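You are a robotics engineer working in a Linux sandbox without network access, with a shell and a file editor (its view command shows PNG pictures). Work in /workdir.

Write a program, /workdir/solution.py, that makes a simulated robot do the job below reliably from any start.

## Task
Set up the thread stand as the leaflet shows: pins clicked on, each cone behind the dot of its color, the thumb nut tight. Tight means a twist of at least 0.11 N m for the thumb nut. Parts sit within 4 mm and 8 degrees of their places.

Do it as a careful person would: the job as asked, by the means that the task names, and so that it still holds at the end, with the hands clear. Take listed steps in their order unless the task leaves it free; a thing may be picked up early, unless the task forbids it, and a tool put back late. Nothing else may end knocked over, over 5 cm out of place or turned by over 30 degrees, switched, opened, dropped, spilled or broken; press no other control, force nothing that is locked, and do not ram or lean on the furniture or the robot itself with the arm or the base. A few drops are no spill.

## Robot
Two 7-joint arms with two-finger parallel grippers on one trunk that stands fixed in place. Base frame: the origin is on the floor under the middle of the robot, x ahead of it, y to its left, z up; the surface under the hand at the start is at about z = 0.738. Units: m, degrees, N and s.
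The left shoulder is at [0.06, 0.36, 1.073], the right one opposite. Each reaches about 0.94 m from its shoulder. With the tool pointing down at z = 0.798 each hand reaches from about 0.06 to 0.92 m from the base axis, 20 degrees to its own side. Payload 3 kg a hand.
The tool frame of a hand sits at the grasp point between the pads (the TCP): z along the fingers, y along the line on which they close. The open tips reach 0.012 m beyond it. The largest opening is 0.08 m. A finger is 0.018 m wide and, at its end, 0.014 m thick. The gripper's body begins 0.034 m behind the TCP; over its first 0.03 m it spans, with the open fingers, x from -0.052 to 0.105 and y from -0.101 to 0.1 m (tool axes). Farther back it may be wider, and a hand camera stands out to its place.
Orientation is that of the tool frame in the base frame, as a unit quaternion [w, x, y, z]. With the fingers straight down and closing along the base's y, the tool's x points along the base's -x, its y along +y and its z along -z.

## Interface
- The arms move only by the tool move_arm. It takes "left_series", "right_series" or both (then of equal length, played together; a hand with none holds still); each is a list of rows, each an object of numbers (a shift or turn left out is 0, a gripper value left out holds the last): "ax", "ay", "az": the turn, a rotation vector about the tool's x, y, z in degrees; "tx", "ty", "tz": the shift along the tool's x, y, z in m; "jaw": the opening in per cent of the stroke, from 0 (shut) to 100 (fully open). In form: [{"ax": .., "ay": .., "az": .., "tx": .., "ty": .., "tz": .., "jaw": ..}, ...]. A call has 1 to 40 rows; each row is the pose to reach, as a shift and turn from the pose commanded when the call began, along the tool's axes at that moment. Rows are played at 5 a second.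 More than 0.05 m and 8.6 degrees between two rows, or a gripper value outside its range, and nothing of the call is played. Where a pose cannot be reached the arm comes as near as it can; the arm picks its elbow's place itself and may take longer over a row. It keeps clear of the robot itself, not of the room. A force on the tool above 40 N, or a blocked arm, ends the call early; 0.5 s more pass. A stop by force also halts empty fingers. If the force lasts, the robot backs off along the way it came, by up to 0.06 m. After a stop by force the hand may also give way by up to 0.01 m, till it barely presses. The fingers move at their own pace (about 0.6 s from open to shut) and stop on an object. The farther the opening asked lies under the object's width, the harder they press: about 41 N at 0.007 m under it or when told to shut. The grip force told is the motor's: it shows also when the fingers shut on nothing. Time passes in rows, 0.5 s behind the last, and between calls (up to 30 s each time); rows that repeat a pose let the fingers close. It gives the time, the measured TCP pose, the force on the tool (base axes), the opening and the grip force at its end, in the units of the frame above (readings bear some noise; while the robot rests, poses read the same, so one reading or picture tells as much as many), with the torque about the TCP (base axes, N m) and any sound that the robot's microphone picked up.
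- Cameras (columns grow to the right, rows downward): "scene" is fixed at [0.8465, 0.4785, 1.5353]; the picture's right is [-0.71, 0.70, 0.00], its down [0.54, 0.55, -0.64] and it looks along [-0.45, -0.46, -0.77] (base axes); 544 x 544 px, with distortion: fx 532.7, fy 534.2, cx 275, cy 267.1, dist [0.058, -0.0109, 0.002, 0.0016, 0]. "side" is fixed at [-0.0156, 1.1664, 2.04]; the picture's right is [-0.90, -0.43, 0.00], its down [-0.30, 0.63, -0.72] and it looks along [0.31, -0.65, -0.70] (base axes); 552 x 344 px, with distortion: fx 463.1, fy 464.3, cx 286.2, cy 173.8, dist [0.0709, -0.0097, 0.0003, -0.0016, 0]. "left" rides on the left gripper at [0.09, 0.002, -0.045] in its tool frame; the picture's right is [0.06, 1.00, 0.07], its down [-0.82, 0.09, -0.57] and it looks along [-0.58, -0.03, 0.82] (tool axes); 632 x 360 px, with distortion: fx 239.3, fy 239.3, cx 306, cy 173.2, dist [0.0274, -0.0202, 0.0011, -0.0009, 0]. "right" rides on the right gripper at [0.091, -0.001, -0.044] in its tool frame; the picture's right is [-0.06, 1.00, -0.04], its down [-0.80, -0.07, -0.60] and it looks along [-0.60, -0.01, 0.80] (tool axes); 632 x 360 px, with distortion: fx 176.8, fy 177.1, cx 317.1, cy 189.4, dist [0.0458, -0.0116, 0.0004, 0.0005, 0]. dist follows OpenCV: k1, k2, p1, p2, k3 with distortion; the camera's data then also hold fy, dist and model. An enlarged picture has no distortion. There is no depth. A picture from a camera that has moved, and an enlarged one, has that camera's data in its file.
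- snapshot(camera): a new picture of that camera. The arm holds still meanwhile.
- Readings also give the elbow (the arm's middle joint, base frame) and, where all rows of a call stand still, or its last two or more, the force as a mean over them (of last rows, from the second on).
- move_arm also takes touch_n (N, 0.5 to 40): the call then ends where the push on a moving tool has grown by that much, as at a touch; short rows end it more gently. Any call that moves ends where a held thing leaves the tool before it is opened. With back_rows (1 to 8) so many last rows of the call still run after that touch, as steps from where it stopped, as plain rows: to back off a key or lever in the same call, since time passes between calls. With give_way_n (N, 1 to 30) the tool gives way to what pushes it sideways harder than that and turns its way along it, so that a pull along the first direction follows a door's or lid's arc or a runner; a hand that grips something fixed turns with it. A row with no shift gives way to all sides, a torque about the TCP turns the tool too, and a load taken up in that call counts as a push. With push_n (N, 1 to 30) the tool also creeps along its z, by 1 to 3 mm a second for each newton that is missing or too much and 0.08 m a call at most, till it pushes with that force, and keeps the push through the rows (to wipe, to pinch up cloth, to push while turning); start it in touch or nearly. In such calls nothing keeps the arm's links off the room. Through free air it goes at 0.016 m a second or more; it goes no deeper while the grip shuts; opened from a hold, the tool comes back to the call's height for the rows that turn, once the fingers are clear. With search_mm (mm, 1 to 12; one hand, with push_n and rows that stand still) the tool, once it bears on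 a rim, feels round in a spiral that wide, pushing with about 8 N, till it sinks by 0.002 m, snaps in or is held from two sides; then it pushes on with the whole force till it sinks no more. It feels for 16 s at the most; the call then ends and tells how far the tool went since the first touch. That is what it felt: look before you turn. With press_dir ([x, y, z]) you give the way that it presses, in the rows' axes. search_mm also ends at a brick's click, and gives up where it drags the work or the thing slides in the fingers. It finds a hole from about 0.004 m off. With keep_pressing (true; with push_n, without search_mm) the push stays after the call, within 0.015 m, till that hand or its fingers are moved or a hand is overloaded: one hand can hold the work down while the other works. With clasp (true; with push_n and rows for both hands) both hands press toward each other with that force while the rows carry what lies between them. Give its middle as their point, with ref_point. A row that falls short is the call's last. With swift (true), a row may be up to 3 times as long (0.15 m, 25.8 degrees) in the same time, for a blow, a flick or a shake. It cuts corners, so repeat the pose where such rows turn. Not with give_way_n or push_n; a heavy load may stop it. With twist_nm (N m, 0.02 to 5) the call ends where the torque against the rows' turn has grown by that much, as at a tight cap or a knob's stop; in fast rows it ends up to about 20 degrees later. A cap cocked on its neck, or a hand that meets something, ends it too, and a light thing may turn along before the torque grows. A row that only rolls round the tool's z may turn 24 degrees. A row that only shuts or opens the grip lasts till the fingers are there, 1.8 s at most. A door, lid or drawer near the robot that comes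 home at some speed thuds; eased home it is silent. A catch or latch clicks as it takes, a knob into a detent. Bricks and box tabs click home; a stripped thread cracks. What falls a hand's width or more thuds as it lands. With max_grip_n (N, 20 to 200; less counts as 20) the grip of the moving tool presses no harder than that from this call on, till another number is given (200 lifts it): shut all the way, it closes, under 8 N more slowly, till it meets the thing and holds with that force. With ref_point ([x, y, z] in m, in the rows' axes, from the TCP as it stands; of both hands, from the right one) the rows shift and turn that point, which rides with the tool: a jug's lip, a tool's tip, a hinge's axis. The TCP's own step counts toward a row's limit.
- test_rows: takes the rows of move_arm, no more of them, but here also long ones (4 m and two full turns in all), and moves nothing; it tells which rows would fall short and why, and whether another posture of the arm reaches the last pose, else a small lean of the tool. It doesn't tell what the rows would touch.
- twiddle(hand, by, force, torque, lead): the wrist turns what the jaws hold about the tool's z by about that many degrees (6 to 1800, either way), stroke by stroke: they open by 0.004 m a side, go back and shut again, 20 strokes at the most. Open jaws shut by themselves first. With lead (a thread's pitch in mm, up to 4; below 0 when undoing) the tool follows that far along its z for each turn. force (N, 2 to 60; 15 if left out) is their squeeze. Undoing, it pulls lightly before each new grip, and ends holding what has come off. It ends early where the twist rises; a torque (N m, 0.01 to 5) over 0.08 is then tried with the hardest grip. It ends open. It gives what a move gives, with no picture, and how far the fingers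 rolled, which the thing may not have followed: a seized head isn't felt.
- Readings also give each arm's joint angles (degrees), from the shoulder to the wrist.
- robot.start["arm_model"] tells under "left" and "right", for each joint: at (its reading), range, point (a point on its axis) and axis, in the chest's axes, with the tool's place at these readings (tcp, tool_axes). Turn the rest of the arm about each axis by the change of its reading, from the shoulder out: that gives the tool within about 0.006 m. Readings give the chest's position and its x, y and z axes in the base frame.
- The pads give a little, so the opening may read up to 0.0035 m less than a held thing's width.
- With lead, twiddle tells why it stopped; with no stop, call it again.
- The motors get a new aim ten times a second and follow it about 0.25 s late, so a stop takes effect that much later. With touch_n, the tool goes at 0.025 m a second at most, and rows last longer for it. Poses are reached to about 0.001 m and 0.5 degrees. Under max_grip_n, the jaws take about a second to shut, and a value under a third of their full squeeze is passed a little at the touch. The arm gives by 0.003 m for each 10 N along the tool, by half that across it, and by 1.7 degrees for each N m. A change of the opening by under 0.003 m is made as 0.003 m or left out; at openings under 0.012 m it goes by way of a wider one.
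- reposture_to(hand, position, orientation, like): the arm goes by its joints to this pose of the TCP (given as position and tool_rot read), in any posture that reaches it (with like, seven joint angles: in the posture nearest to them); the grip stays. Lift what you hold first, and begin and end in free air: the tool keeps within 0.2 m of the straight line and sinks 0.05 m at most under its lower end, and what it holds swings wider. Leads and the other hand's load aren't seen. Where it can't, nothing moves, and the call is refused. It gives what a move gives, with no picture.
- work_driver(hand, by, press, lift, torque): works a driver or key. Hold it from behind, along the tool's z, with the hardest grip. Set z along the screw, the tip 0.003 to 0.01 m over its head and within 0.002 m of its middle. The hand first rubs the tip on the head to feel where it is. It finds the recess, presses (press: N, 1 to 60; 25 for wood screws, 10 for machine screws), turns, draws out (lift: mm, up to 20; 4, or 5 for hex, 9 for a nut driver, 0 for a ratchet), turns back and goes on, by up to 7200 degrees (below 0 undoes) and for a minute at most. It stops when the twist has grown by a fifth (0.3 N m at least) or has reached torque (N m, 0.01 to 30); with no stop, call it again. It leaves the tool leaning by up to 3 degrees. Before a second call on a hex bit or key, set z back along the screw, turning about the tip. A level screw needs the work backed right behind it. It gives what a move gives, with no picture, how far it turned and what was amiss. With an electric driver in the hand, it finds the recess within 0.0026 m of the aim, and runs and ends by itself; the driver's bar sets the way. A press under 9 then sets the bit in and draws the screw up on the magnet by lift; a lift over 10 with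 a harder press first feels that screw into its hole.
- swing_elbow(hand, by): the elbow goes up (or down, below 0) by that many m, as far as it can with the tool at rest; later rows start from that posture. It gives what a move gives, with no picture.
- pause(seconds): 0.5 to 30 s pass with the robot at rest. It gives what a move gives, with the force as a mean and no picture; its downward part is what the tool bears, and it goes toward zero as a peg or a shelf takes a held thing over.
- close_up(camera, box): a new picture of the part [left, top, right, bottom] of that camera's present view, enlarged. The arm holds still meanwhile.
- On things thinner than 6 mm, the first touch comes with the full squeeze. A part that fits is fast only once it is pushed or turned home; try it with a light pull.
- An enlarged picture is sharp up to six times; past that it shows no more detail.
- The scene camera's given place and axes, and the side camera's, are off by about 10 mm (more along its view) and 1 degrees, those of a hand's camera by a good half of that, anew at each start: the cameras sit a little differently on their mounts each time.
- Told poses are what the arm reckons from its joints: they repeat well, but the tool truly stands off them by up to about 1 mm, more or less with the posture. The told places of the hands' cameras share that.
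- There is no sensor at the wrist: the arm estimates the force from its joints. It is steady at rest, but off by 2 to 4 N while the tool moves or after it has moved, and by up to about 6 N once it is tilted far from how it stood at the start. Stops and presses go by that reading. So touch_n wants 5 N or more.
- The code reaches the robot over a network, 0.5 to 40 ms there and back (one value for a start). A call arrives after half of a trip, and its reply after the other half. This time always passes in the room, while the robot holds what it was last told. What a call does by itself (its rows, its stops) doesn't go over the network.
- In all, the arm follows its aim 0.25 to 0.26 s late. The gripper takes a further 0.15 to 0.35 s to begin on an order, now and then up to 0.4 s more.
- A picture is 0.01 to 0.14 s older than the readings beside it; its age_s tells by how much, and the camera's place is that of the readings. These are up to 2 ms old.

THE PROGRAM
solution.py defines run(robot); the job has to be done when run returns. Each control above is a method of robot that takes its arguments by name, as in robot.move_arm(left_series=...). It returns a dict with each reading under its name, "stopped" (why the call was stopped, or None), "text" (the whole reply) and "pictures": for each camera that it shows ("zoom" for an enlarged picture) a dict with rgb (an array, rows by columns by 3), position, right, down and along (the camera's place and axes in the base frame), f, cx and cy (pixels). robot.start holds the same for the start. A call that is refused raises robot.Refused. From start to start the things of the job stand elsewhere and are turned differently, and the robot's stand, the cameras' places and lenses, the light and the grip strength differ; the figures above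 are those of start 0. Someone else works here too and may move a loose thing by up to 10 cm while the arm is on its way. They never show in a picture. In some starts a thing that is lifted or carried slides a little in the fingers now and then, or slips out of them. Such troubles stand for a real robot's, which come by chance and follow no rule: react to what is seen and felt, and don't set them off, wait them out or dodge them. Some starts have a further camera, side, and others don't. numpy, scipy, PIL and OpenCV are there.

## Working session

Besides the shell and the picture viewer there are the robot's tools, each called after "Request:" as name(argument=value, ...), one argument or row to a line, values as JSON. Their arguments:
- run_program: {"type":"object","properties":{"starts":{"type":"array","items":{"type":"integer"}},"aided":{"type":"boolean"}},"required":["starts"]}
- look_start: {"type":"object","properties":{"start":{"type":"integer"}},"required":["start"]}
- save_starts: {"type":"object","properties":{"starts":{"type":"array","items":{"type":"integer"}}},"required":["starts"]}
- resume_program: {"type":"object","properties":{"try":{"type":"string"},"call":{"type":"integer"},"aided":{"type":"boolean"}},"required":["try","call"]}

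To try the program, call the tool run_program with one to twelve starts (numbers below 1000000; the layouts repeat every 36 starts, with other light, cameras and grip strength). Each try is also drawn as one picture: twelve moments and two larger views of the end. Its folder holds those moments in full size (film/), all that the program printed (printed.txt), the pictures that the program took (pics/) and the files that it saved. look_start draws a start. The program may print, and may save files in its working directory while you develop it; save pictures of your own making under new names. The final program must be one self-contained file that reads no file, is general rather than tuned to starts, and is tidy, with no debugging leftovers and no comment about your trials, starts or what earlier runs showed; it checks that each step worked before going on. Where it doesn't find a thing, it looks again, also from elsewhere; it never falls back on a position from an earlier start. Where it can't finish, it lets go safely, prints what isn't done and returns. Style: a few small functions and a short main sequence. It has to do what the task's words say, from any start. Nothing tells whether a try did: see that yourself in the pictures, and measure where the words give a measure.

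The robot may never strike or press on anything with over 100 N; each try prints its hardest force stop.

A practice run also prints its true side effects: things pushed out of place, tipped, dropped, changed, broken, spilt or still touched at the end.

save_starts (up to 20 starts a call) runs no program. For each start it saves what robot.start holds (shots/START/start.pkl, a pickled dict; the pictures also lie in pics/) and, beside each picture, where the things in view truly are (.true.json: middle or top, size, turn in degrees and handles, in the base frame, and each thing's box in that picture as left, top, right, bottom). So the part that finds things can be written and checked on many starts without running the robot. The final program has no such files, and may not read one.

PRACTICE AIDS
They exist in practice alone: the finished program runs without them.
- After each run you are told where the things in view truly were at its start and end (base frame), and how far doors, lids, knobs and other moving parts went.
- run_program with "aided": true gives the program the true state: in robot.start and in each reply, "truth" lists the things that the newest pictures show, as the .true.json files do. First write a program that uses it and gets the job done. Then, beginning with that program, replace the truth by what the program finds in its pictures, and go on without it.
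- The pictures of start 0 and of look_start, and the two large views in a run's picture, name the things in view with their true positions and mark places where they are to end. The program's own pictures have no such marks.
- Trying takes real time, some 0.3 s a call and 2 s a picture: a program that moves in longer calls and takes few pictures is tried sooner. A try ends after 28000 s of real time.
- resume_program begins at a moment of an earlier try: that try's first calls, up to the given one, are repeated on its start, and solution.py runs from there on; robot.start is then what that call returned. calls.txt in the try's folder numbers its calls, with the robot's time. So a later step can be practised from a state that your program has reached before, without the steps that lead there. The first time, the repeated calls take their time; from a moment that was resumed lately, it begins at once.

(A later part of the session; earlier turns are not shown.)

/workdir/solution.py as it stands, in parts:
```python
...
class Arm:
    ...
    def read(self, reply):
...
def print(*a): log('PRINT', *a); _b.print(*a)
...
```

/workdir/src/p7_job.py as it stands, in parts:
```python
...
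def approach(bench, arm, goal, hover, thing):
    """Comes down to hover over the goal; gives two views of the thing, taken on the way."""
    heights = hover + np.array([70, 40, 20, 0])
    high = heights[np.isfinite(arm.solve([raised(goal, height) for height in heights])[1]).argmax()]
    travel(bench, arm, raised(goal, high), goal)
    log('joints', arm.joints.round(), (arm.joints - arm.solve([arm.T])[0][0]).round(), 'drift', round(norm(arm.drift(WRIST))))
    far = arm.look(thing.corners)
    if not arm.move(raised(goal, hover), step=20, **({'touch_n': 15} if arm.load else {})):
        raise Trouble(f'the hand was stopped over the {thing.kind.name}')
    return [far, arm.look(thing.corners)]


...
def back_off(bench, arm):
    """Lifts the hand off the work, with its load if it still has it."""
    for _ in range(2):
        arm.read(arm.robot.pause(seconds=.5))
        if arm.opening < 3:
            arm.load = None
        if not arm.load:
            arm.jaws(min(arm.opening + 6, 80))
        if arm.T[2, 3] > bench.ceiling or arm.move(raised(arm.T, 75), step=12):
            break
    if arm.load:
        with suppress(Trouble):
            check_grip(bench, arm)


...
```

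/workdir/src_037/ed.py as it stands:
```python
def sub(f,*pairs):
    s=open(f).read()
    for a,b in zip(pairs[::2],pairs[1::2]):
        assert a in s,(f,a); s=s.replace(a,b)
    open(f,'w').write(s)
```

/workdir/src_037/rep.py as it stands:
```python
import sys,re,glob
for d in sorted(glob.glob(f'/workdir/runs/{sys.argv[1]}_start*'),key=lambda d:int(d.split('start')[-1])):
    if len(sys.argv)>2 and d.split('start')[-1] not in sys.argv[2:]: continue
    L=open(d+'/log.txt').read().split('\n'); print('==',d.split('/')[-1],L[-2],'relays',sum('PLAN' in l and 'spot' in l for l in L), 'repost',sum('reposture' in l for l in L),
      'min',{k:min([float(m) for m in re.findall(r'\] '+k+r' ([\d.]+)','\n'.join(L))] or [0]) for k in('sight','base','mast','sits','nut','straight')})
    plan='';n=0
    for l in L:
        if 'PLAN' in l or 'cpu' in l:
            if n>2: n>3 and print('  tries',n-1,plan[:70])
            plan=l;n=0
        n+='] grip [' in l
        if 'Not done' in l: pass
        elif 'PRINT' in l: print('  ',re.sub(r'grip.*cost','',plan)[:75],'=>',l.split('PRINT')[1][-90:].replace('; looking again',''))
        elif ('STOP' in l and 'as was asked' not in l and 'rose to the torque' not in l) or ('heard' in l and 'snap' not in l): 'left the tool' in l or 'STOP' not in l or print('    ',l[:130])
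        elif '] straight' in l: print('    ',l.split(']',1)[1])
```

Request:
run_program(
  starts=[550336,876128,770221,272,273,274,298,264,265,266,268,283],
)

```text
start 550336: the program ran to its end; ended at 1657 s after 900 calls; force stops 0; side effects: none; picture: runs/039_start550336/film.png
truly, at the start (base frame, m): thread stand base middle [0.707, 0.031, 0.763], turned -130.0 degrees; cone holder middle [0.481, -0.251, 0.762], turned -20.0 degrees; red thread cone middle [0.939, 0.212, 0.781], turned 21.0 degrees; cone holder middle [0.473, -0.171, 0.762], turned 161.0 degrees; blue thread cone middle [0.902, 0.147, 0.781], turned -16.0 degrees; cone holder middle [0.543, -0.097, 0.762], turned -59.0 degrees; yellow thread cone middle [0.845, 0.296, 0.781], turned -114.0 degrees; cone holder middle [0.673, -0.273, 0.759], turned 24.0 degrees; black thread cone middle [0.822, 0.219, 0.781], turned 64.0 degrees; lower mast middle [0.577, -0.288, 0.799], turned 139.0 degrees; upper mast middle [0.633, -0.231, 0.806], turned 55.0 degrees; thread guide bar middle [0.801, -0.097, 0.753], turned 32.0 degrees; spool pin middle [0.716, 0.196, 0.752], turned 41.0 degrees; spool pin middle [0.659, 0.138, 0.752], turned 22.0 degrees; spool pin middle [0.606, 0.09, 0.752], turned -82.0 degrees; spool pin middle [0.546, 0.034, 0.752], turned 171.0 degrees
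truly, at the end (base frame, m): thread stand base middle [0.707, 0.031, 0.763], turned -130.0 degrees; cone holder middle [0.715, 0.068, 0.793], turned 175.0 degrees; red thread cone middle [0.757, 0.119, 0.816], turned -60.0 degrees; cone holder middle [0.672, 0.019, 0.793], turned 53.0 degrees; blue thread cone middle [0.714, 0.068, 0.816], turned -106.0 degrees; cone holder middle [0.629, -0.032, 0.793], turned 152.0 degrees; yellow thread cone middle [0.672, 0.02, 0.817], turned 69.0 degrees; cone holder middle [0.757, 0.119, 0.793], turned -82.0 degrees; black thread cone middle [0.63, -0.033, 0.816], turned -119.0 degrees; lower mast middle [0.74, 0.003, 0.818], turned -131.0 degrees; upper mast middle [0.74, 0.003, 0.915], turned -135.0 degrees; thread guide bar middle [0.74, 0.003, 0.963], turned 48.0 degrees; spool pin middle [0.715, 0.068, 0.801], turned 110.0 degrees; spool pin middle [0.757, 0.119, 0.801], turned 97.0 degrees; spool pin middle [0.672, 0.018, 0.801], turned 112.0 degrees; spool pin middle [0.629, -0.032, 0.801], turned -100.0 degrees
the right hand was stopped on its way, or lost its load; looking again
the cone did not come up; looking again
the left hand was stopped on its way, or lost its load; looking again

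start 876128: the program ran to its end; ended at 1133 s after 580 calls; force stops 0; side effects: none; picture: runs/039_start876128/film.png
truly, at the start (base frame, m): thread stand base middle [0.647, 0.015, 0.765], turned -134.0 degrees; cone holder middle [0.433, -0.016, 0.764], turned -167.0 degrees; red thread cone middle [0.806, 0.218, 0.783], turned 64.0 degrees; cone holder middle [0.417, -0.163, 0.764], turned 34.0 degrees; blue thread cone middle [0.897, 0.259, 0.783], turned 108.0 degrees; cone holder middle [0.498, -0.107, 0.764], turned 125.0 degrees; yellow thread cone middle [0.829, 0.304, 0.783], turned 60.0 degrees; cone holder middle [0.499, -0.211, 0.764], turned -138.0 degrees; black thread cone middle [0.903, 0.145, 0.783], turned -130.0 degrees; lower mast middle [0.638, -0.219, 0.801], turned -133.0 degrees; upper mast middle [0.583, -0.277, 0.809], turned 142.0 degrees; thread guide bar middle [0.789, -0.069, 0.758], turned -138.0 degrees; spool pin middle [0.734, 0.22, 0.754], turned -54.0 degrees; spool pin middle [0.609, 0.134, 0.785], turned -70.0 degrees; spool pin middle [0.575, 0.101, 0.785], turned -103.0 degrees; spool pin middle [0.507, 0.046, 0.785], turned -108.0 degrees
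truly, at the end (base frame, m): thread stand base middle [0.647, 0.015, 0.765], turned -134.0 degrees; cone holder middle [0.612, 0.004, 0.795], turned -168.0 degrees; red thread cone middle [0.702, 0.099, 0.82], turned 138.0 degrees; cone holder middle [0.703, 0.099, 0.796], turned 65.0 degrees; blue thread cone middle [0.657, 0.05, 0.819], turned 17.0 degrees; cone holder middle [0.566, -0.044, 0.795], turned 125.0 degrees; yellow thread cone middle [0.612, 0.005, 0.819], turned 60.0 degrees; cone holder middle [0.657, 0.051, 0.795], turned -149.0 degrees; black thread cone middle [0.567, -0.044, 0.819], turned -85.0 degrees; lower mast middle [0.679, -0.016, 0.82], turned -47.0 degrees; upper mast middle [0.679, -0.016, 0.918], turned -132.0 degrees; thread guide bar middle [0.679, -0.016, 0.965], turned -136.0 degrees; spool pin middle [0.703, 0.099, 0.804], turned 107.0 degrees; spool pin middle [0.612, 0.004, 0.803], turned 92.0 degrees; spool pin middle [0.657, 0.051, 0.803], turned 92.0 degrees; spool pin middle [0.566, -0.044, 0.803], turned 102.0 degrees

start 770221: the program ran to its end; ended at 1157 s after 599 calls; force stops 0; side effects: none; picture: runs/039_start770221/film.png
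truly, at the start (base frame, m): thread stand base middle [0.443, 0.07, 0.765], turned -80.0 degrees; cone holder middle [0.511, -0.112, 0.764], turned 28.0 degrees; red thread cone middle [0.322, 0.344, 0.784], turned -137.0 degrees; cone holder middle [0.324, -0.273, 0.764], turned 88.0 degrees; blue thread cone middle [0.444, 0.325, 0.784], turned 139.0 degrees; cone holder middle [0.29, -0.088, 0.764], turned -91.0 degrees; yellow thread cone middle [0.39, 0.27, 0.784], turned -20.0 degrees; cone holder middle [0.377, -0.274, 0.764], turned 124.0 degrees; black thread cone middle [0.382, 0.401, 0.784], turned 86.0 degrees; lower mast middle [0.568, -0.213, 0.801], turned 14.0 degrees; upper mast middle [0.561, -0.134, 0.809], turned -175.0 degrees; thread guide bar middle [0.545, 0.102, 0.758], turned -72.0 degrees; spool pin middle [0.292, 0.267, 0.754], turned 140.0 degrees; spool pin middle [0.316, 0.088, 0.785], turned 131.0 degrees; spool pin middle [0.277, 0.038, 0.785], turned -128.0 degrees; spool pin middle [0.294, -0.014, 0.785], turned -156.0 degrees
truly, at the end (base frame, m): thread stand base middle [0.443, 0.07, 0.765], turned -80.0 degrees; cone holder middle [0.432, 0.034, 0.795], turned -32.0 degrees; red thread cone middle [0.408, 0.163, 0.819], turned 58.0 degrees; cone holder middle [0.42, 0.099, 0.795], turned -47.0 degrees; blue thread cone middle [0.418, 0.098, 0.819], turned 106.0 degrees; cone holder middle [0.442, -0.03, 0.795], turned -80.0 degrees; yellow thread cone middle [0.433, 0.035, 0.819], turned -95.0 degrees; cone holder middle [0.408, 0.164, 0.795], turned 2.0 degrees; black thread cone middle [0.442, -0.03, 0.819], turned 26.0 degrees; lower mast middle [0.487, 0.077, 0.82], turned 6.0 degrees; upper mast middle [0.487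, 0.077, 0.918], turned -171.0 degrees; thread guide bar middle [0.487, 0.077, 0.965], turned -83.0 degrees; spool pin middle [0.409, 0.164, 0.803], turned 12.0 degrees; spool pin middle [0.42, 0.099, 0.803], turned 115.0 degrees; spool pin middle [0.443, -0.031, 0.803], turned 168.0 degrees; spool pin middle [0.431, 0.034, 0.803], turned -158.0 degrees

start 272: the program ran to its end; ended at 1297 s after 703 calls; force stops 0; side effects: none; picture: runs/039_start272/film.png
truly, at the start (base frame, m): thread stand base middle [0.697, 0.008, 0.775], turned -110.0 degrees; cone holder middle [0.582, -0.371, 0.771], turned 142.0 degrees; red thread cone middle [0.849, 0.22, 0.793], turned -88.0 degrees; cone holder middle [0.374, -0.099, 0.771], turned -154.0 degrees; blue thread cone middle [0.787, 0.286, 0.793], turned 52.0 degrees; cone holder middle [0.569, -0.114, 0.774], turned 6.0 degrees; yellow thread cone middle [0.771, 0.183, 0.793], turned -126.0 degrees; cone holder middle [0.657, -0.332, 0.771], turned -180.0 degrees; black thread cone middle [0.856, 0.156, 0.793], turned -166.0 degrees; lower mast middle [0.649, -0.244, 0.811], turned 45.0 degrees; upper mast middle [0.602, -0.309, 0.819], turned 135.0 degrees; thread guide bar middle [0.772, -0.067, 0.768], turned 69.0 degrees; spool pin middle [0.649, 0.204, 0.764], turned 23.0 degrees; spool pin middle [0.602, 0.128, 0.764], turned -49.0 degrees; spool pin middle [0.529, 0.038, 0.764], turned 106.0 degrees; spool pin middle [0.461, -0.067, 0.764], turned -131.0 degrees
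truly, at the end (base frame, m): thread stand base middle [0.697, 0.008, 0.775], turned -110.0 degrees; cone holder middle [0.647, -0.079, 0.805], turned 92.0 degrees; red thread cone middle [0.713, 0.109, 0.828], turned 103.0 degrees; cone holder middle [0.714, 0.108, 0.805], turned -94.0 degrees; blue thread cone middle [0.692, 0.047, 0.829], turned 8.0 degrees; cone holder middle [0.669, -0.016, 0.805], turned -45.0 degrees; yellow thread cone middle [0.669, -0.015, 0.828], turned 129.0 degrees; cone holder middle [0.691, 0.046, 0.805], turned 121.0 degrees; black thread cone middle [0.648, -0.078, 0.828], turned -122.0 degrees; lower mast middle [0.738, -0.007, 0.83], turned 68.0 degrees; upper mast middle [0.739, -0.007, 0.928], turned 72.0 degrees; thread guide bar middle [0.738, -0.007, 0.975], turned 68.0 degrees; spool pin middle [0.669, -0.017, 0.813], turned 175.0 degrees; spool pin middle [0.647, -0.079, 0.813], turned -128.0 degrees; spool pin middle [0.691, 0.046, 0.813], turned 115.0 degrees; spool pin middle [0.714, 0.107, 0.813], turned 86.0 degrees
the cone did not come up; looking again

start 273: the program ran to its end; ended at 1238 s after 680 calls; force stops 0; side effects: none; picture: runs/039_start273/film.png
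truly, at the start (base frame, m): thread stand base middle [0.686, -0.047, 0.775], turned 57.0 degrees; cone holder middle [0.54, -0.292, 0.774], turned 179.0 degrees; red thread cone middle [0.835, 0.291, 0.793], turned 32.0 degrees; cone holder middle [0.416, -0.141, 0.774], turned -105.0 degrees; blue thread cone middle [0.809, 0.163, 0.793], turned 145.0 degrees; cone holder middle [0.53, -0.091, 0.774], turned 71.0 degrees; yellow thread cone middle [0.884, 0.212, 0.793], turned -24.0 degrees; cone holder middle [0.43, -0.216, 0.774], turned -21.0 degrees; black thread cone middle [0.889, 0.117, 0.793], turned -84.0 degrees; lower mast middle [0.672, -0.257, 0.811], turned 62.0 degrees; upper mast middle [0.622, -0.32, 0.819], turned 132.0 degrees; thread guide bar middle [0.8, -0.085, 0.768], turned 56.0 degrees; spool pin middle [0.704, 0.174, 0.764], turned 136.0 degrees; spool pin middle [0.642, 0.117, 0.795], turned 62.0 degrees; spool pin middle [0.624, 0.055, 0.764], turned -2.0 degrees; spool pin middle [0.555, -0.034, 0.795], turned -123.0 degrees
truly, at the end (base frame, m): thread stand base middle [0.686, -0.047, 0.775], turned 57.0 degrees; cone holder middle [0.719, -0.03, 0.805], turned -159.0 degrees; red thread cone middle [0.648, -0.14, 0.829], turned 44.0 degrees; cone holder middle [0.683, -0.085, 0.805], turned 60.0 degrees; blue thread cone middle [0.684, -0.085, 0.828], turned 161.0 degrees; cone holder middle [0.647, -0.14, 0.805], turned 7.0 degrees; yellow thread cone middle [0.719, -0.031, 0.829], turned 21.0 degrees; cone holder middle [0.756, 0.025, 0.805], turned 145.0 degrees; black thread cone middle [0.756, 0.025, 0.828], turned -159.0 degrees; lower mast middle [0.65, -0.023, 0.83], turned 55.0 degrees; upper mast middle [0.65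, -0.023, 0.928], turned -121.0 degrees; thread guide bar middle [0.65, -0.023, 0.975], turned 54.0 degrees; spool pin middle [0.756, 0.025, 0.813], turned 104.0 degrees; spool pin middle [0.72, -0.03, 0.814], turned 27.0 degrees; spool pin middle [0.683, -0.085, 0.813], turned 163.0 degrees; spool pin middle [0.647, -0.139, 0.813], turned -134.0 degrees
the left hand was stopped on its way, or lost its load; looking again

start 274: the program ran to its end; ended at 1580 s after 881 calls; force stops 0; side effects: none; picture: runs/039_start274/film.png
truly, at the start (base frame, m): thread stand base middle [0.682, 0.095, 0.768], turned -132.0 degrees; cone holder middle [0.475, 0.015, 0.767], turned -114.0 degrees; red thread cone middle [0.895, 0.315, 0.786], turned 100.0 degrees; cone holder middle [0.349, -0.021, 0.767], turned -92.0 degrees; blue thread cone middle [0.893, 0.185, 0.786], turned 17.0 degrees; cone holder middle [0.583, -0.239, 0.765], turned -33.0 degrees; yellow thread cone middle [0.789, 0.283, 0.786], turned -98.0 degrees; cone holder middle [0.407, -0.077, 0.767], turned -103.0 degrees; black thread cone middle [0.838, 0.371, 0.786], turned 155.0 degrees; lower mast middle [0.607, -0.142, 0.804], turned -135.0 degrees; upper mast middle [0.55, -0.199, 0.812], turned -145.0 degrees; thread guide bar middle [0.777, 0.01, 0.761], turned 40.0 degrees; spool pin middle [0.715, 0.332, 0.757], turned 25.0 degrees; spool pin middle [0.669, 0.281, 0.757], turned 19.0 degrees; spool pin middle [0.538, 0.163, 0.788], turned -48.0 degrees; spool pin middle [0.511, 0.125, 0.788], turned 14.0 degrees
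truly, at the end (base frame, m): thread stand base middle [0.682, 0.095, 0.768], turned -132.0 degrees; cone holder middle [0.646, 0.082, 0.798], turned 51.0 degrees; red thread cone middle [0.737, 0.181, 0.822], turned 115.0 degrees; cone holder middle [0.602, 0.034, 0.798], turned 102.0 degrees; blue thread cone middle [0.69, 0.131, 0.822], turned -82.0 degrees; cone holder middle [0.736, 0.18, 0.798], turned -35.0 degrees; yellow thread cone middle [0.645, 0.082, 0.821], turned -112.0 degrees; cone holder middle [0.691, 0.131, 0.798], turned 121.0 degrees; black thread cone middle [0.602, 0.034, 0.822], turned 6.0 degrees; lower mast middle [0.715, 0.065, 0.823], turned -137.0 degrees; upper mast middle [0.715, 0.065, 0.921], turned 137.0 degrees; thread guide bar middle [0.714, 0.065, 0.968], turned 45.0 degrees; spool pin middle [0.736, 0.18, 0.806], turned 92.0 degrees; spool pin middle [0.691, 0.131, 0.806], turned 113.0 degrees; spool pin middle [0.602, 0.033, 0.806], turned 101.0 degrees; spool pin middle [0.646, 0.082, 0.806], turned 175.0 degrees
the pin did not come up; looking again
the right hand was stopped on its way, or lost its load; looking again
the holder did not come up; looking again

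start 298: the program ran to its end; ended at 1210 s after 656 calls; force stops 0; side effects: none; picture: runs/039_start298/film.png
truly, at the start (base frame, m): thread stand base middle [0.518, 0.298, 0.769], turned -108.0 degrees; cone holder middle [0.338, 0.091, 0.768], turned -11.0 degrees; red thread cone middle [0.613, 0.507, 0.788], turned -141.0 degrees; cone holder middle [0.319, 0.023, 0.768], turned -5.0 degrees; blue thread cone middle [0.503, 0.556, 0.788], turned -58.0 degrees; cone holder middle [0.497, 0.005, 0.768], turned -35.0 degrees; yellow thread cone middle [0.559, 0.633, 0.788], turned 24.0 degrees; cone holder middle [0.398, 0.326, 0.768], turned 8.0 degrees; black thread cone middle [0.478, 0.614, 0.788], turned -50.0 degrees; lower mast middle [0.612, 0.087, 0.805], turned 83.0 degrees; upper mast middle [0.603, 0.008, 0.813], turned 83.0 degrees; thread guide bar middle [0.646, 0.327, 0.762], turned -107.0 degrees; spool pin middle [0.403, 0.469, 0.758], turned -126.0 degrees; spool pin middle [0.391, 0.395, 0.789], turned -10.0 degrees; spool pin middle [0.361, 0.258, 0.758], turned -145.0 degrees; spool pin middle [0.356, 0.163, 0.758], turned -176.0 degrees
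truly, at the end (base frame, m): thread stand base middle [0.518, 0.298, 0.769], turned -108.0 degrees; cone holder middle [0.472, 0.209, 0.799], turned 4.0 degrees; red thread cone middle [0.531, 0.398, 0.823], turned -125.0 degrees; cone holder middle [0.511, 0.335, 0.799], turned 25.0 degrees; blue thread cone middle [0.51, 0.334, 0.823], turned -88.0 degrees; cone holder middle [0.531, 0.398, 0.799], turned 55.0 degrees; yellow thread cone middle [0.49, 0.272, 0.823], turned 113.0 degrees; cone holder middle [0.491, 0.272, 0.799], turned -7.0 degrees; black thread cone middle [0.472, 0.209, 0.823], turned -95.0 degrees; lower mast middle [0.56, 0.285, 0.824], turned 71.0 degrees; upper mast middle [0.56, 0.285, 0.922], turned -16.0 degrees; thread guide bar middle [0.56, 0.285, 0.969], turned -110.0 degrees; spool pin middle [0.491, 0.272, 0.807], turned -32.0 degrees; spool pin middle [0.531, 0.398, 0.807], turned -25.0 degrees; spool pin middle [0.511, 0.335, 0.807], turned -153.0 degrees; spool pin middle [0.471, 0.209, 0.807], turned -63.0 degrees
the cone has been moved; looking again

start 264: the program ran to its end; ended at 1556 s after 913 calls; force stops 0; side effects: none; picture: runs/039_start264/film.png
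truly, at the start (base frame, m): thread stand base middle [0.57, -0.085, 0.767], turned -103.0 degrees; cone holder middle [0.487, -0.27, 0.766], turned 29.0 degrees; red thread cone middle [0.508, 0.146, 0.785], turned 97.0 degrees; cone holder middle [0.385, -0.238, 0.766], turned 7.0 degrees; blue thread cone middle [0.642, 0.096, 0.785], turned 84.0 degrees; cone holder middle [0.447, -0.375, 0.766], turned -16.0 degrees; yellow thread cone middle [0.524, 0.211, 0.785], turned 16.0 degrees; cone holder middle [0.656, -0.44, 0.766], turned 167.0 degrees; black thread cone middle [0.588, 0.189, 0.785], turned 35.0 degrees; lower mast middle [0.667, -0.317, 0.803], turned 6.0 degrees; upper mast middle [0.661, -0.397, 0.81], turned 86.0 degrees; thread guide bar middle [0.68, -0.074, 0.758], turned 67.0 degrees; spool pin middle [0.458, 0.069, 0.756], turned -47.0 degrees; spool pin middle [0.456, -0.026, 0.756], turned -87.0 degrees; spool pin middle [0.437, -0.122, 0.756], turned 126.0 degrees; spool pin middle [0.441, -0.224, 0.756], turned -155.0 degrees
truly, at the end (base frame, m): thread stand base middle [0.57, -0.085, 0.767], turned -103.0 degrees; cone holder middle [0.56, -0.049, 0.797], turned -1.0 degrees; red thread cone middle [0.573, 0.016, 0.82], turned 128.0 degrees; cone holder middle [0.545, -0.114, 0.797], turned -23.0 degrees; blue thread cone middle [0.561, -0.049, 0.82], turned -76.0 degrees; cone holder middle [0.573, 0.016, 0.797], turned -165.0 degrees; yellow thread cone middle [0.545, -0.114, 0.82], turned -73.0 degrees; cone holder middle [0.531, -0.177, 0.797], turned -115.0 degrees; black thread cone middle [0.532, -0.177, 0.82], turned -55.0 degrees; lower mast middle [0.613, -0.095, 0.822], turned 75.0 degrees; upper mast middle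 [0.613, -0.095, 0.919], turned -11.0 degrees; thread guide bar middle [0.613, -0.095, 0.967], turned 75.0 degrees; spool pin middle [0.56, -0.049, 0.805], turned -25.0 degrees; spool pin middle [0.531, -0.178, 0.805], turned -72.0 degrees; spool pin middle [0.574, 0.015, 0.805], turned 39.0 degrees; spool pin middle [0.545, -0.114, 0.805], turned -27.0 degrees
the pin did not come up; looking again
the holder has been moved; looking again
the right hand was stopped on its way, or lost its load; looking again

start 265: the program ran to its end; ended at 1261 s after 664 calls; force stops 0; side effects: none; picture: runs/039_start265/film.png
truly, at the start (base frame, m): thread stand base middle [0.699, 0.111, 0.758], turned -131.0 degrees; cone holder middle [0.568, -0.064, 0.757], turned 61.0 degrees; red thread cone middle [0.921, 0.315, 0.776], turned -116.0 degrees; cone holder middle [0.403, 0.003, 0.757], turned -93.0 degrees; blue thread cone middle [0.81, 0.374, 0.776], turned 18.0 degrees; cone holder middle [0.59, -0.282, 0.754], turned -143.0 degrees; yellow thread cone middle [0.882, 0.214, 0.776], turned -88.0 degrees; cone holder middle [0.52, 0.066, 0.757], turned -29.0 degrees; black thread cone middle [0.81, 0.269, 0.776], turned -37.0 degrees; lower mast middle [0.649, -0.149, 0.794], turned -44.0 degrees; upper mast middle [0.598, -0.21, 0.801], turned -44.0 degrees; thread guide bar middle [0.771, 0.014, 0.748], turned -119.0 degrees; spool pin middle [0.651, 0.26, 0.778], turned 111.0 degrees; spool pin middle [0.599, 0.219, 0.778], turned 60.0 degrees; spool pin middle [0.587, 0.161, 0.747], turned 161.0 degrees; spool pin middle [0.52, 0.123, 0.778], turned -11.0 degrees
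truly, at the end (base frame, m): thread stand base middle [0.699, 0.111, 0.758], turned -131.0 degrees; cone holder middle [0.621, 0.047, 0.788], turned -119.0 degrees; red thread cone middle [0.75, 0.197, 0.811], turned 139.0 degrees; cone holder middle [0.664, 0.097, 0.788], turned 56.0 degrees; blue thread cone middle [0.707, 0.146, 0.811], turned -11.0 degrees; cone holder middle [0.75, 0.197, 0.788], turned -53.0 degrees; yellow thread cone middle [0.664, 0.096, 0.811], turned -180.0 degrees; cone holder middle [0.706, 0.147, 0.788], turned 136.0 degrees; black thread cone middle [0.621, 0.047, 0.811], turned -22.0 degrees; lower mast middle [0.732, 0.082, 0.813], turned 45.0 degrees; upper mast middle [0.732, 0.082, 0.91], turned -130.0 degrees; thread guide bar middle [0.732, 0.082, 0.958], turned -133.0 degrees; spool pin middle [0.621, 0.047, 0.796], turned -140.0 degrees; spool pin middle [0.664, 0.097, 0.796], turned 177.0 degrees; spool pin middle [0.75, 0.197, 0.796], turned 97.0 degrees; spool pin middle [0.707, 0.147, 0.796], turned 141.0 degrees
the holder has been moved; looking again

start 266: the program ran to its end; ended at 1260 s after 671 calls; force stops 0; side effects: none; picture: runs/039_start266/film.png
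truly, at the start (base frame, m): thread stand base middle [0.558, 0.113, 0.776], turned -103.0 degrees; cone holder middle [0.502, -0.091, 0.775], turned 161.0 degrees; red thread cone middle [0.632, 0.285, 0.795], turned 115.0 degrees; cone holder middle [0.488, -0.25, 0.775], turned -162.0 degrees; blue thread cone middle [0.581, 0.405, 0.795], turned 177.0 degrees; cone holder middle [0.632, -0.093, 0.775], turned -123.0 degrees; yellow thread cone middle [0.523, 0.308, 0.795], turned -167.0 degrees; cone holder middle [0.556, -0.129, 0.775], turned 19.0 degrees; black thread cone middle [0.494, 0.366, 0.795], turned 77.0 degrees; lower mast middle [0.711, -0.123, 0.812], turned -98.0 degrees; upper mast middle [0.714, -0.202, 0.82], turned -95.0 degrees; thread guide bar middle [0.708, 0.098, 0.769], turned -88.0 degrees; spool pin middle [0.439, 0.263, 0.765], turned 38.0 degrees; spool pin middle [0.449, 0.161, 0.765], turned -89.0 degrees; spool pin middle [0.432, 0.098, 0.765], turned 108.0 degrees; spool pin middle [0.452, -0.055, 0.765], turned 37.0 degrees
truly, at the end (base frame, m): thread stand base middle [0.558, 0.113, 0.776], turned -103.0 degrees; cone holder middle [0.562, 0.213, 0.806], turned 72.0 degrees; red thread cone middle [0.562, 0.212, 0.83], turned -155.0 degrees; cone holder middle [0.548, 0.149, 0.806], turned 18.0 degrees; blue thread cone middle [0.548, 0.148, 0.83], turned -138.0 degrees; cone holder middle [0.519, 0.02, 0.806], turned -61.0 degrees; yellow thread cone middle [0.534, 0.084, 0.83], turned 164.0 degrees; cone holder middle [0.534, 0.085, 0.806], turned 167.0 degrees; black thread cone middle [0.519, 0.019, 0.83], turned 62.0 degrees; lower mast middle [0.601, 0.103, 0.831], turned 164.0 degrees; upper mast middle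 [0.601, 0.104, 0.929], turned -13.0 degrees; thread guide bar middle [0.601, 0.103, 0.976], turned -106.0 degrees; spool pin middle [0.563, 0.213, 0.814], turned -101.0 degrees; spool pin middle [0.548, 0.149, 0.814], turned -15.0 degrees; spool pin middle [0.519, 0.02, 0.814], turned -15.0 degrees; spool pin middle [0.533, 0.085, 0.814], turned -24.0 degrees
the left hand was stopped on its way, or lost its load; looking again

start 268: the program ran to its end; ended at 1303 s after 682 calls; force stops 0; side effects: none; picture: runs/039_start268/film.png
truly, at the start (base frame, m): thread stand base middle [0.633, -0.102, 0.771], turned -145.0 degrees; cone holder middle [0.456, -0.191, 0.77], turned 174.0 degrees; red thread cone middle [0.834, 0.126, 0.789], turned -79.0 degrees; cone holder middle [0.342, -0.207, 0.77], turned 59.0 degrees; blue thread cone middle [0.88, 0.015, 0.789], turned -139.0 degrees; cone holder middle [0.562, -0.265, 0.77], turned -97.0 degrees; yellow thread cone middle [0.852, -0.056, 0.789], turned 87.0 degrees; cone holder middle [0.499, -0.252, 0.77], turned 34.0 degrees; black thread cone middle [0.791, 0.04, 0.789], turned -68.0 degrees; lower mast middle [0.515, -0.332, 0.807], turned -45.0 degrees; upper mast middle [0.449, -0.378, 0.815], turned -46.0 degrees; thread guide bar middle [0.687, -0.208, 0.764], turned 42.0 degrees; spool pin middle [0.67, 0.085, 0.76], turned 41.0 degrees; spool pin middle [0.566, 0.036, 0.791], turned 35.0 degrees; spool pin middle [0.523, -0.015, 0.76], turned 171.0 degrees; spool pin middle [0.459, -0.065, 0.76], turned 106.0 degrees
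truly, at the end (base frame, m): thread stand base middle [0.633, -0.102, 0.771], turned -145.0 degrees; cone holder middle [0.649, -0.068, 0.801], turned -64.0 degrees; red thread cone middle [0.702, -0.029, 0.824], turned -48.0 degrees; cone holder middle [0.542, -0.144, 0.801], turned 77.0 degrees; blue thread cone middle [0.648, -0.069, 0.824], turned -153.0 degrees; cone holder middle [0.596, -0.107, 0.801], turned -50.0 degrees; yellow thread cone middle [0.595, -0.108, 0.824], turned -48.0 degrees; cone holder middle [0.703, -0.029, 0.801], turned 168.0 degrees; black thread cone middle [0.541, -0.145, 0.824], turned 111.0 degrees; lower mast middle [0.659, -0.137, 0.826], turned -57.0 degrees; upper mast middle [0.659, -0.137, 0.924], turned -53.0 degrees; thread guide bar middle [0.659, -0.137, 0.971], turned 33.0 degrees; spool pin middle [0.65, -0.068, 0.809], turned 108.0 degrees; spool pin middle [0.704, -0.03, 0.809], turned 169.0 degrees; spool pin middle [0.596, -0.106, 0.809], turned -69.0 degrees; spool pin middle [0.542, -0.145, 0.809], turned -56.0 degrees
the cone did not come up; looking again

start 283: the program ran to its end; ended at 1194 s after 629 calls; force stops 0; side effects: none; picture: runs/039_start283/film.png
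truly, at the start (base frame, m): thread stand base middle [0.653, -0.052, 0.774], turned -143.0 degrees; cone holder middle [0.504, -0.042, 0.773], turned -6.0 degrees; red thread cone middle [0.887, 0.105, 0.793], turned -162.0 degrees; cone holder middle [0.365, -0.233, 0.773], turned -135.0 degrees; blue thread cone middle [0.817, 0.209, 0.793], turned 26.0 degrees; cone holder middle [0.56, -0.362, 0.773], turned 112.0 degrees; yellow thread cone middle [0.788, 0.126, 0.793], turned 82.0 degrees; cone holder middle [0.473, -0.321, 0.773], turned -47.0 degrees; black thread cone middle [0.888, 0.031, 0.793], turned -51.0 degrees; lower mast middle [0.512, -0.363, 0.81], turned -38.0 degrees; upper mast middle [0.571, -0.31, 0.818], turned -147.0 degrees; thread guide bar middle [0.726, -0.156, 0.767], turned 43.0 degrees; spool pin middle [0.64, 0.101, 0.794], turned 178.0 degrees; spool pin middle [0.596, 0.062, 0.794], turned 109.0 degrees; spool pin middle [0.518, 0.003, 0.794], turned -153.0 degrees; spool pin middle [0.449, -0.097, 0.763], turned 170.0 degrees
truly, at the end (base frame, m): thread stand base middle [0.653, -0.052, 0.774], turned -143.0 degrees; cone holder middle [0.616, -0.057, 0.804], turned 116.0 degrees; red thread cone middle [0.722, 0.021, 0.828], turned 123.0 degrees; cone holder middle [0.669, -0.018, 0.804], turned 23.0 degrees; blue thread cone middle [0.669, -0.017, 0.828], turned 1.0 degrees; cone holder middle [0.563, -0.097, 0.804], turned 101.0 degrees; yellow thread cone middle [0.616, -0.057, 0.828], turned 97.0 degrees; cone holder middle [0.721, 0.022, 0.804], turned -35.0 degrees; black thread cone middle [0.564, -0.096, 0.828], turned -22.0 degrees; lower mast middle [0.68, -0.087, 0.829], turned 33.0 degrees; upper mast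 middle [0.68, -0.087, 0.927], turned 38.0 degrees; thread guide bar middle [0.68, -0.087, 0.974], turned 35.0 degrees; spool pin middle [0.669, -0.018, 0.812], turned 142.0 degrees; spool pin middle [0.722, 0.022, 0.812], turned -86.0 degrees; spool pin middle [0.616, -0.057, 0.812], turned -17.0 degrees; spool pin middle [0.563, -0.097, 0.812], turned -53.0 degrees
the holder has been moved; looking again
```

```bash
cd /workdir/src; python rep.py 039 2>&1 | grep -v "PLAN" | cut -c1-190; python - <<'E'
from ed import sub
sub('p7_job.py',"step=20, **({'touch_n': 15} if arm.load else {})):","step=20, touch_n=15):",
'"""Lifts the hand off the work, with its load if it still has it."""','"""Lifts the hand off the work, and sees whether and how it still holds its load."""')
E
../final.sh; mkdir -p ../src_040; cp p[0-9]*.py wrap.py ../src_040/; cp ../solution.py ../final_040.py; cd ..; wc -l solution.py; grep -n "log\b\|print(\|open(" solution.py | head -20; awk 'length>120' solution.py; python -m pyflakes solution.py 2>&1 | head; sed -n '/^def approach/,/^def square_to_block/p' solution.py
```

```text
== 039_start264 [1556|c913|v357] cpu 297 relays 2 repost 0 min {'sight': 0.03, 'base': 0.58, 'mast': 0, 'sits': 0.7, 'nut': 0.72, 'straight': 0.79}
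      straight 0.79 [-0. -0. -2.6]
== 039_start265 [1261|c664|v230] cpu 185 relays 1 repost 0 min {'sight': 0.01, 'base': 0.54, 'mast': 0, 'sits': 0.77, 'nut': 0.7, 'straight': 0.84}
      straight 0.84 [-0. -0.2 -2.3]
== 039_start266 [1260|c671|v238] cpu 178 relays 2 repost 1 min {'sight': 0.62, 'base': 0.52, 'mast': 0, 'sits': 0.74, 'nut': 0.72, 'straight': 0.84}
      straight 0.84 [ 0. -0.2 -3.1]
== 039_start268 [1303|c682|v237] cpu 221 relays 2 repost 0 min {'sight': 0.53, 'base': 0.54, 'mast': 0, 'sits': 0.56, 'nut': 0.75, 'straight': 0.79}
      straight 0.79 [-0. -0.1 -2.3]
== 039_start272 [1297|c703|v238] cpu 165 relays 2 repost 0 min {'sight': 0.54, 'base': 0.35, 'mast': 0, 'sits': 0.67, 'nut': 0.73, 'straight': 0.82}
      straight 0.82 [-0. 0. -2.4]
== 039_start273 [1238|c680|v238] cpu 163 relays 2 repost 1 min {'sight': 0.56, 'base': 0.53, 'mast': 0, 'sits': 0.59, 'nut': 0.79, 'straight': 0.75}
      straight 0.75 [-0. -0.2 -2.5]
== 039_start274 [1580|c881|v315] cpu 249 relays 3 repost 0 min {'sight': 0.61, 'base': 0.48, 'mast': 0, 'sits': 0.67, 'nut': 0.73, 'straight': 0.84}
      straight 0.84 [-0. 0.1 -2.4]
== 039_start283 [1194|c629|v223] cpu 191 relays 0 repost 3 min {'sight': 0.05, 'base': 0.49, 'mast': 0, 'sits': 0.68, 'nut': 0.75, 'straight': 0.68}
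      straight 0.68 [ 0.1 -0.2 -2.3]
== 039_start298 [1210|c655|v230] cpu 178 relays 1 repost 2 min {'sight': 0.06, 'base': 0.54, 'mast': 0, 'sits': 0.67, 'nut': 0.66, 'straight': 0.68}
      straight 0.68 [ 0. 0.2 -2.2]
== 039_start550336 [1657|c899|v315] cpu 269 relays 3 repost 2 min {'sight': 0.65, 'base': 0.59, 'mast': 0, 'sits': 0.72, 'nut': 0.71, 'straight': 0.78}
      straight 0.78 [ 0. -0.1 -1.9]
== 039_start770221 [1157|c599|v203] cpu 145 relays 2 repost 0 min {'sight': 0.59, 'base': 0.37, 'mast': 0, 'sits': 0.67, 'nut': 0.65, 'straight': 0.77}
      straight 0.77 [-0. -0.1 -2.6]
== 039_start876128 [1133|c580|v198] cpu 174 relays 1 repost 0 min {'sight': 0.63, 'base': 0.49, 'mast': 0, 'sits': 0.69, 'nut': 0.69, 'straight': 0.7}
      straight 0.7 [ 0. 0.2 -2.5]
1368 solution.py
235:        return np.log(rgb + np.float32(40))
331:        shades = cv2.warpPerspective(np.log(view.rgb + np.float32(40)), *warp)
1312:            print(f'{trouble}; looking again')
1354:        print(f'Not done: {seat.kind.name} not mounted')
1356:        print('Not done: the thumb nut is not tight')
1366:        print(f'Giving up: {trouble}')
python3.13: No module named pyflakes
def approach(bench, arm, goal, hover, thing):
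    """Comes down to hover over the goal; gives two views of the thing, taken on the way."""
    heights = hover + np.array([70, 40, 20, 0])
    high = heights[np.isfinite(arm.solve([raised(goal, height) for height in heights])[1]).argmax()]
    travel(bench, arm, raised(goal, high), goal)
    far = arm.look(thing.corners)
    if not arm.move(raised(goal, hover), step=20, touch_n=15):
        raise Trouble(f'the hand was stopped over the {thing.kind.name}')
    return [far, arm.look(thing.corners)]


def lower(arm, *poses):
    """Goes down to the last pose or to a touch, slowly at the end; gives the way that is left."""
    path = [arm.T, *between([arm.T, *poses], 5)]
    arm.move(*path[1:-2], *between(path[-3:], 2), touch_n=9)
    return (arm.T - poses[-1])[2, 3]


def fit_load(bench, arm, guess, view):
    """Fits a rough guess of the load; gives its support, but none to a bar seen so flat that any line fits it."""
    for spread, blur in (((4, .5, 4, .5, 8, .5), 1), (SNUG, .4)):
        fit(guess, [view], bench.bodies(arm.load), spread, blur, arm.T)
    if guess.kind is BAR and abs((inv(guess.T) @ view.camera)[2, 3] - BAR.middle[2]) < 18:
        guess.support = 0
    return guess.support


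def seek_load(bench, arm):
    """Looks for the load in all the ways that it can hang between the pads; gives the one that explains most."""
    kind = arm.load.kind
    guesses = [Thing(kind, arm.T @ pose(turn=swung * Y) @ inv(raised(arm.grip, height - arm.grip[2, 3])))
               for swung, height in product(range(-90, 91, 15), np.arange(5, 2 * kind.middle[2], 10))]
    view = arm.look(np.concatenate([guess.corners for guess in guesses]))
    return max(guesses, key=lambda guess: fit_load(bench, arm, guess, view) ** 2
               * view.shows(apply(guess.T, kind.skin), []).mean())


def check_grip(bench, arm):
    """Sees how the load sits in the fingers, where it may have slid or swung; tells whether it was seen."""
    thing = arm.load
    view = arm.look(np.r_[thing.corners, thing.corners - 12 * Z])
    if arm.opening < 3:
        raise Trouble(f'the {thing.kind.name} slipped out of the fingers')
    expected = Thing(thing.kind, arm.T @ inv(arm.grip))
    ranks = {expected: fit(expected, [view], bench.bodies(thing), SNUG, .4, arm.T)}
    for sunk, swung, margin in SLIDES:
        guess = Thing(thing.kind, raised(arm.T @ pose(turn=swung * Y), -sunk) @ inv(arm.grip))
        if fit_load(bench, arm, guess, view) > max(ranks[expected] + margin, .5):
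            ranks[guess] = guess.support - margin / 3
    best = max(ranks, key=ranks.get)
    if best.support < SEEN and (guess := seek_load(bench, arm)).support > .45:
        best = guess
    if best.support > SEEN / 2:
        thing.T, arm.grip = best.T, inv(best.T) @ arm.T
    if norm(rotvec(inv(expected.T) @ best.T)) > 22:
        raise Trouble(f'the {thing.kind.name} has swung in the fingers')
    return best.support > .75 * SEEN


def square_to_block(bench, mast, views):
```

```bash
cd /workdir; cmp solution.py final_040.py && echo "solution.py is the final build"; tail -14 solution.py; ls runs | tail -3; python - <<'E'
import ast,re
s=open('solution.py').read();t=ast.parse(s)
names=[n.name for n in ast.walk(t) if isinstance(n,(ast.FunctionDef,ast.ClassDef))]+[(a.asname or a.name) for n in ast.walk(t) if isinstance(n,(ast.Import,ast.ImportFrom)) for a in n.names]
print('unused:',[n for n in names if len(re.findall(r'\b'+n+r'\b',s))<2])
E
```

```text
solution.py is the final build
    if not bench.tight:
        print('Not done: the thumb nut is not tight')


def run(robot):
    bench = Bench(robot)
    try:
        get_bearings(bench)
        assemble(bench)
        straighten(bench)
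    except Exception as trouble:    # whatever went wrong, the hands have to let go and withdraw
        print(f'Giving up: {trouble}')
    withdraw(bench)
    report(bench)
039_start550336
039_start770221
039_start876128
unused: []
```

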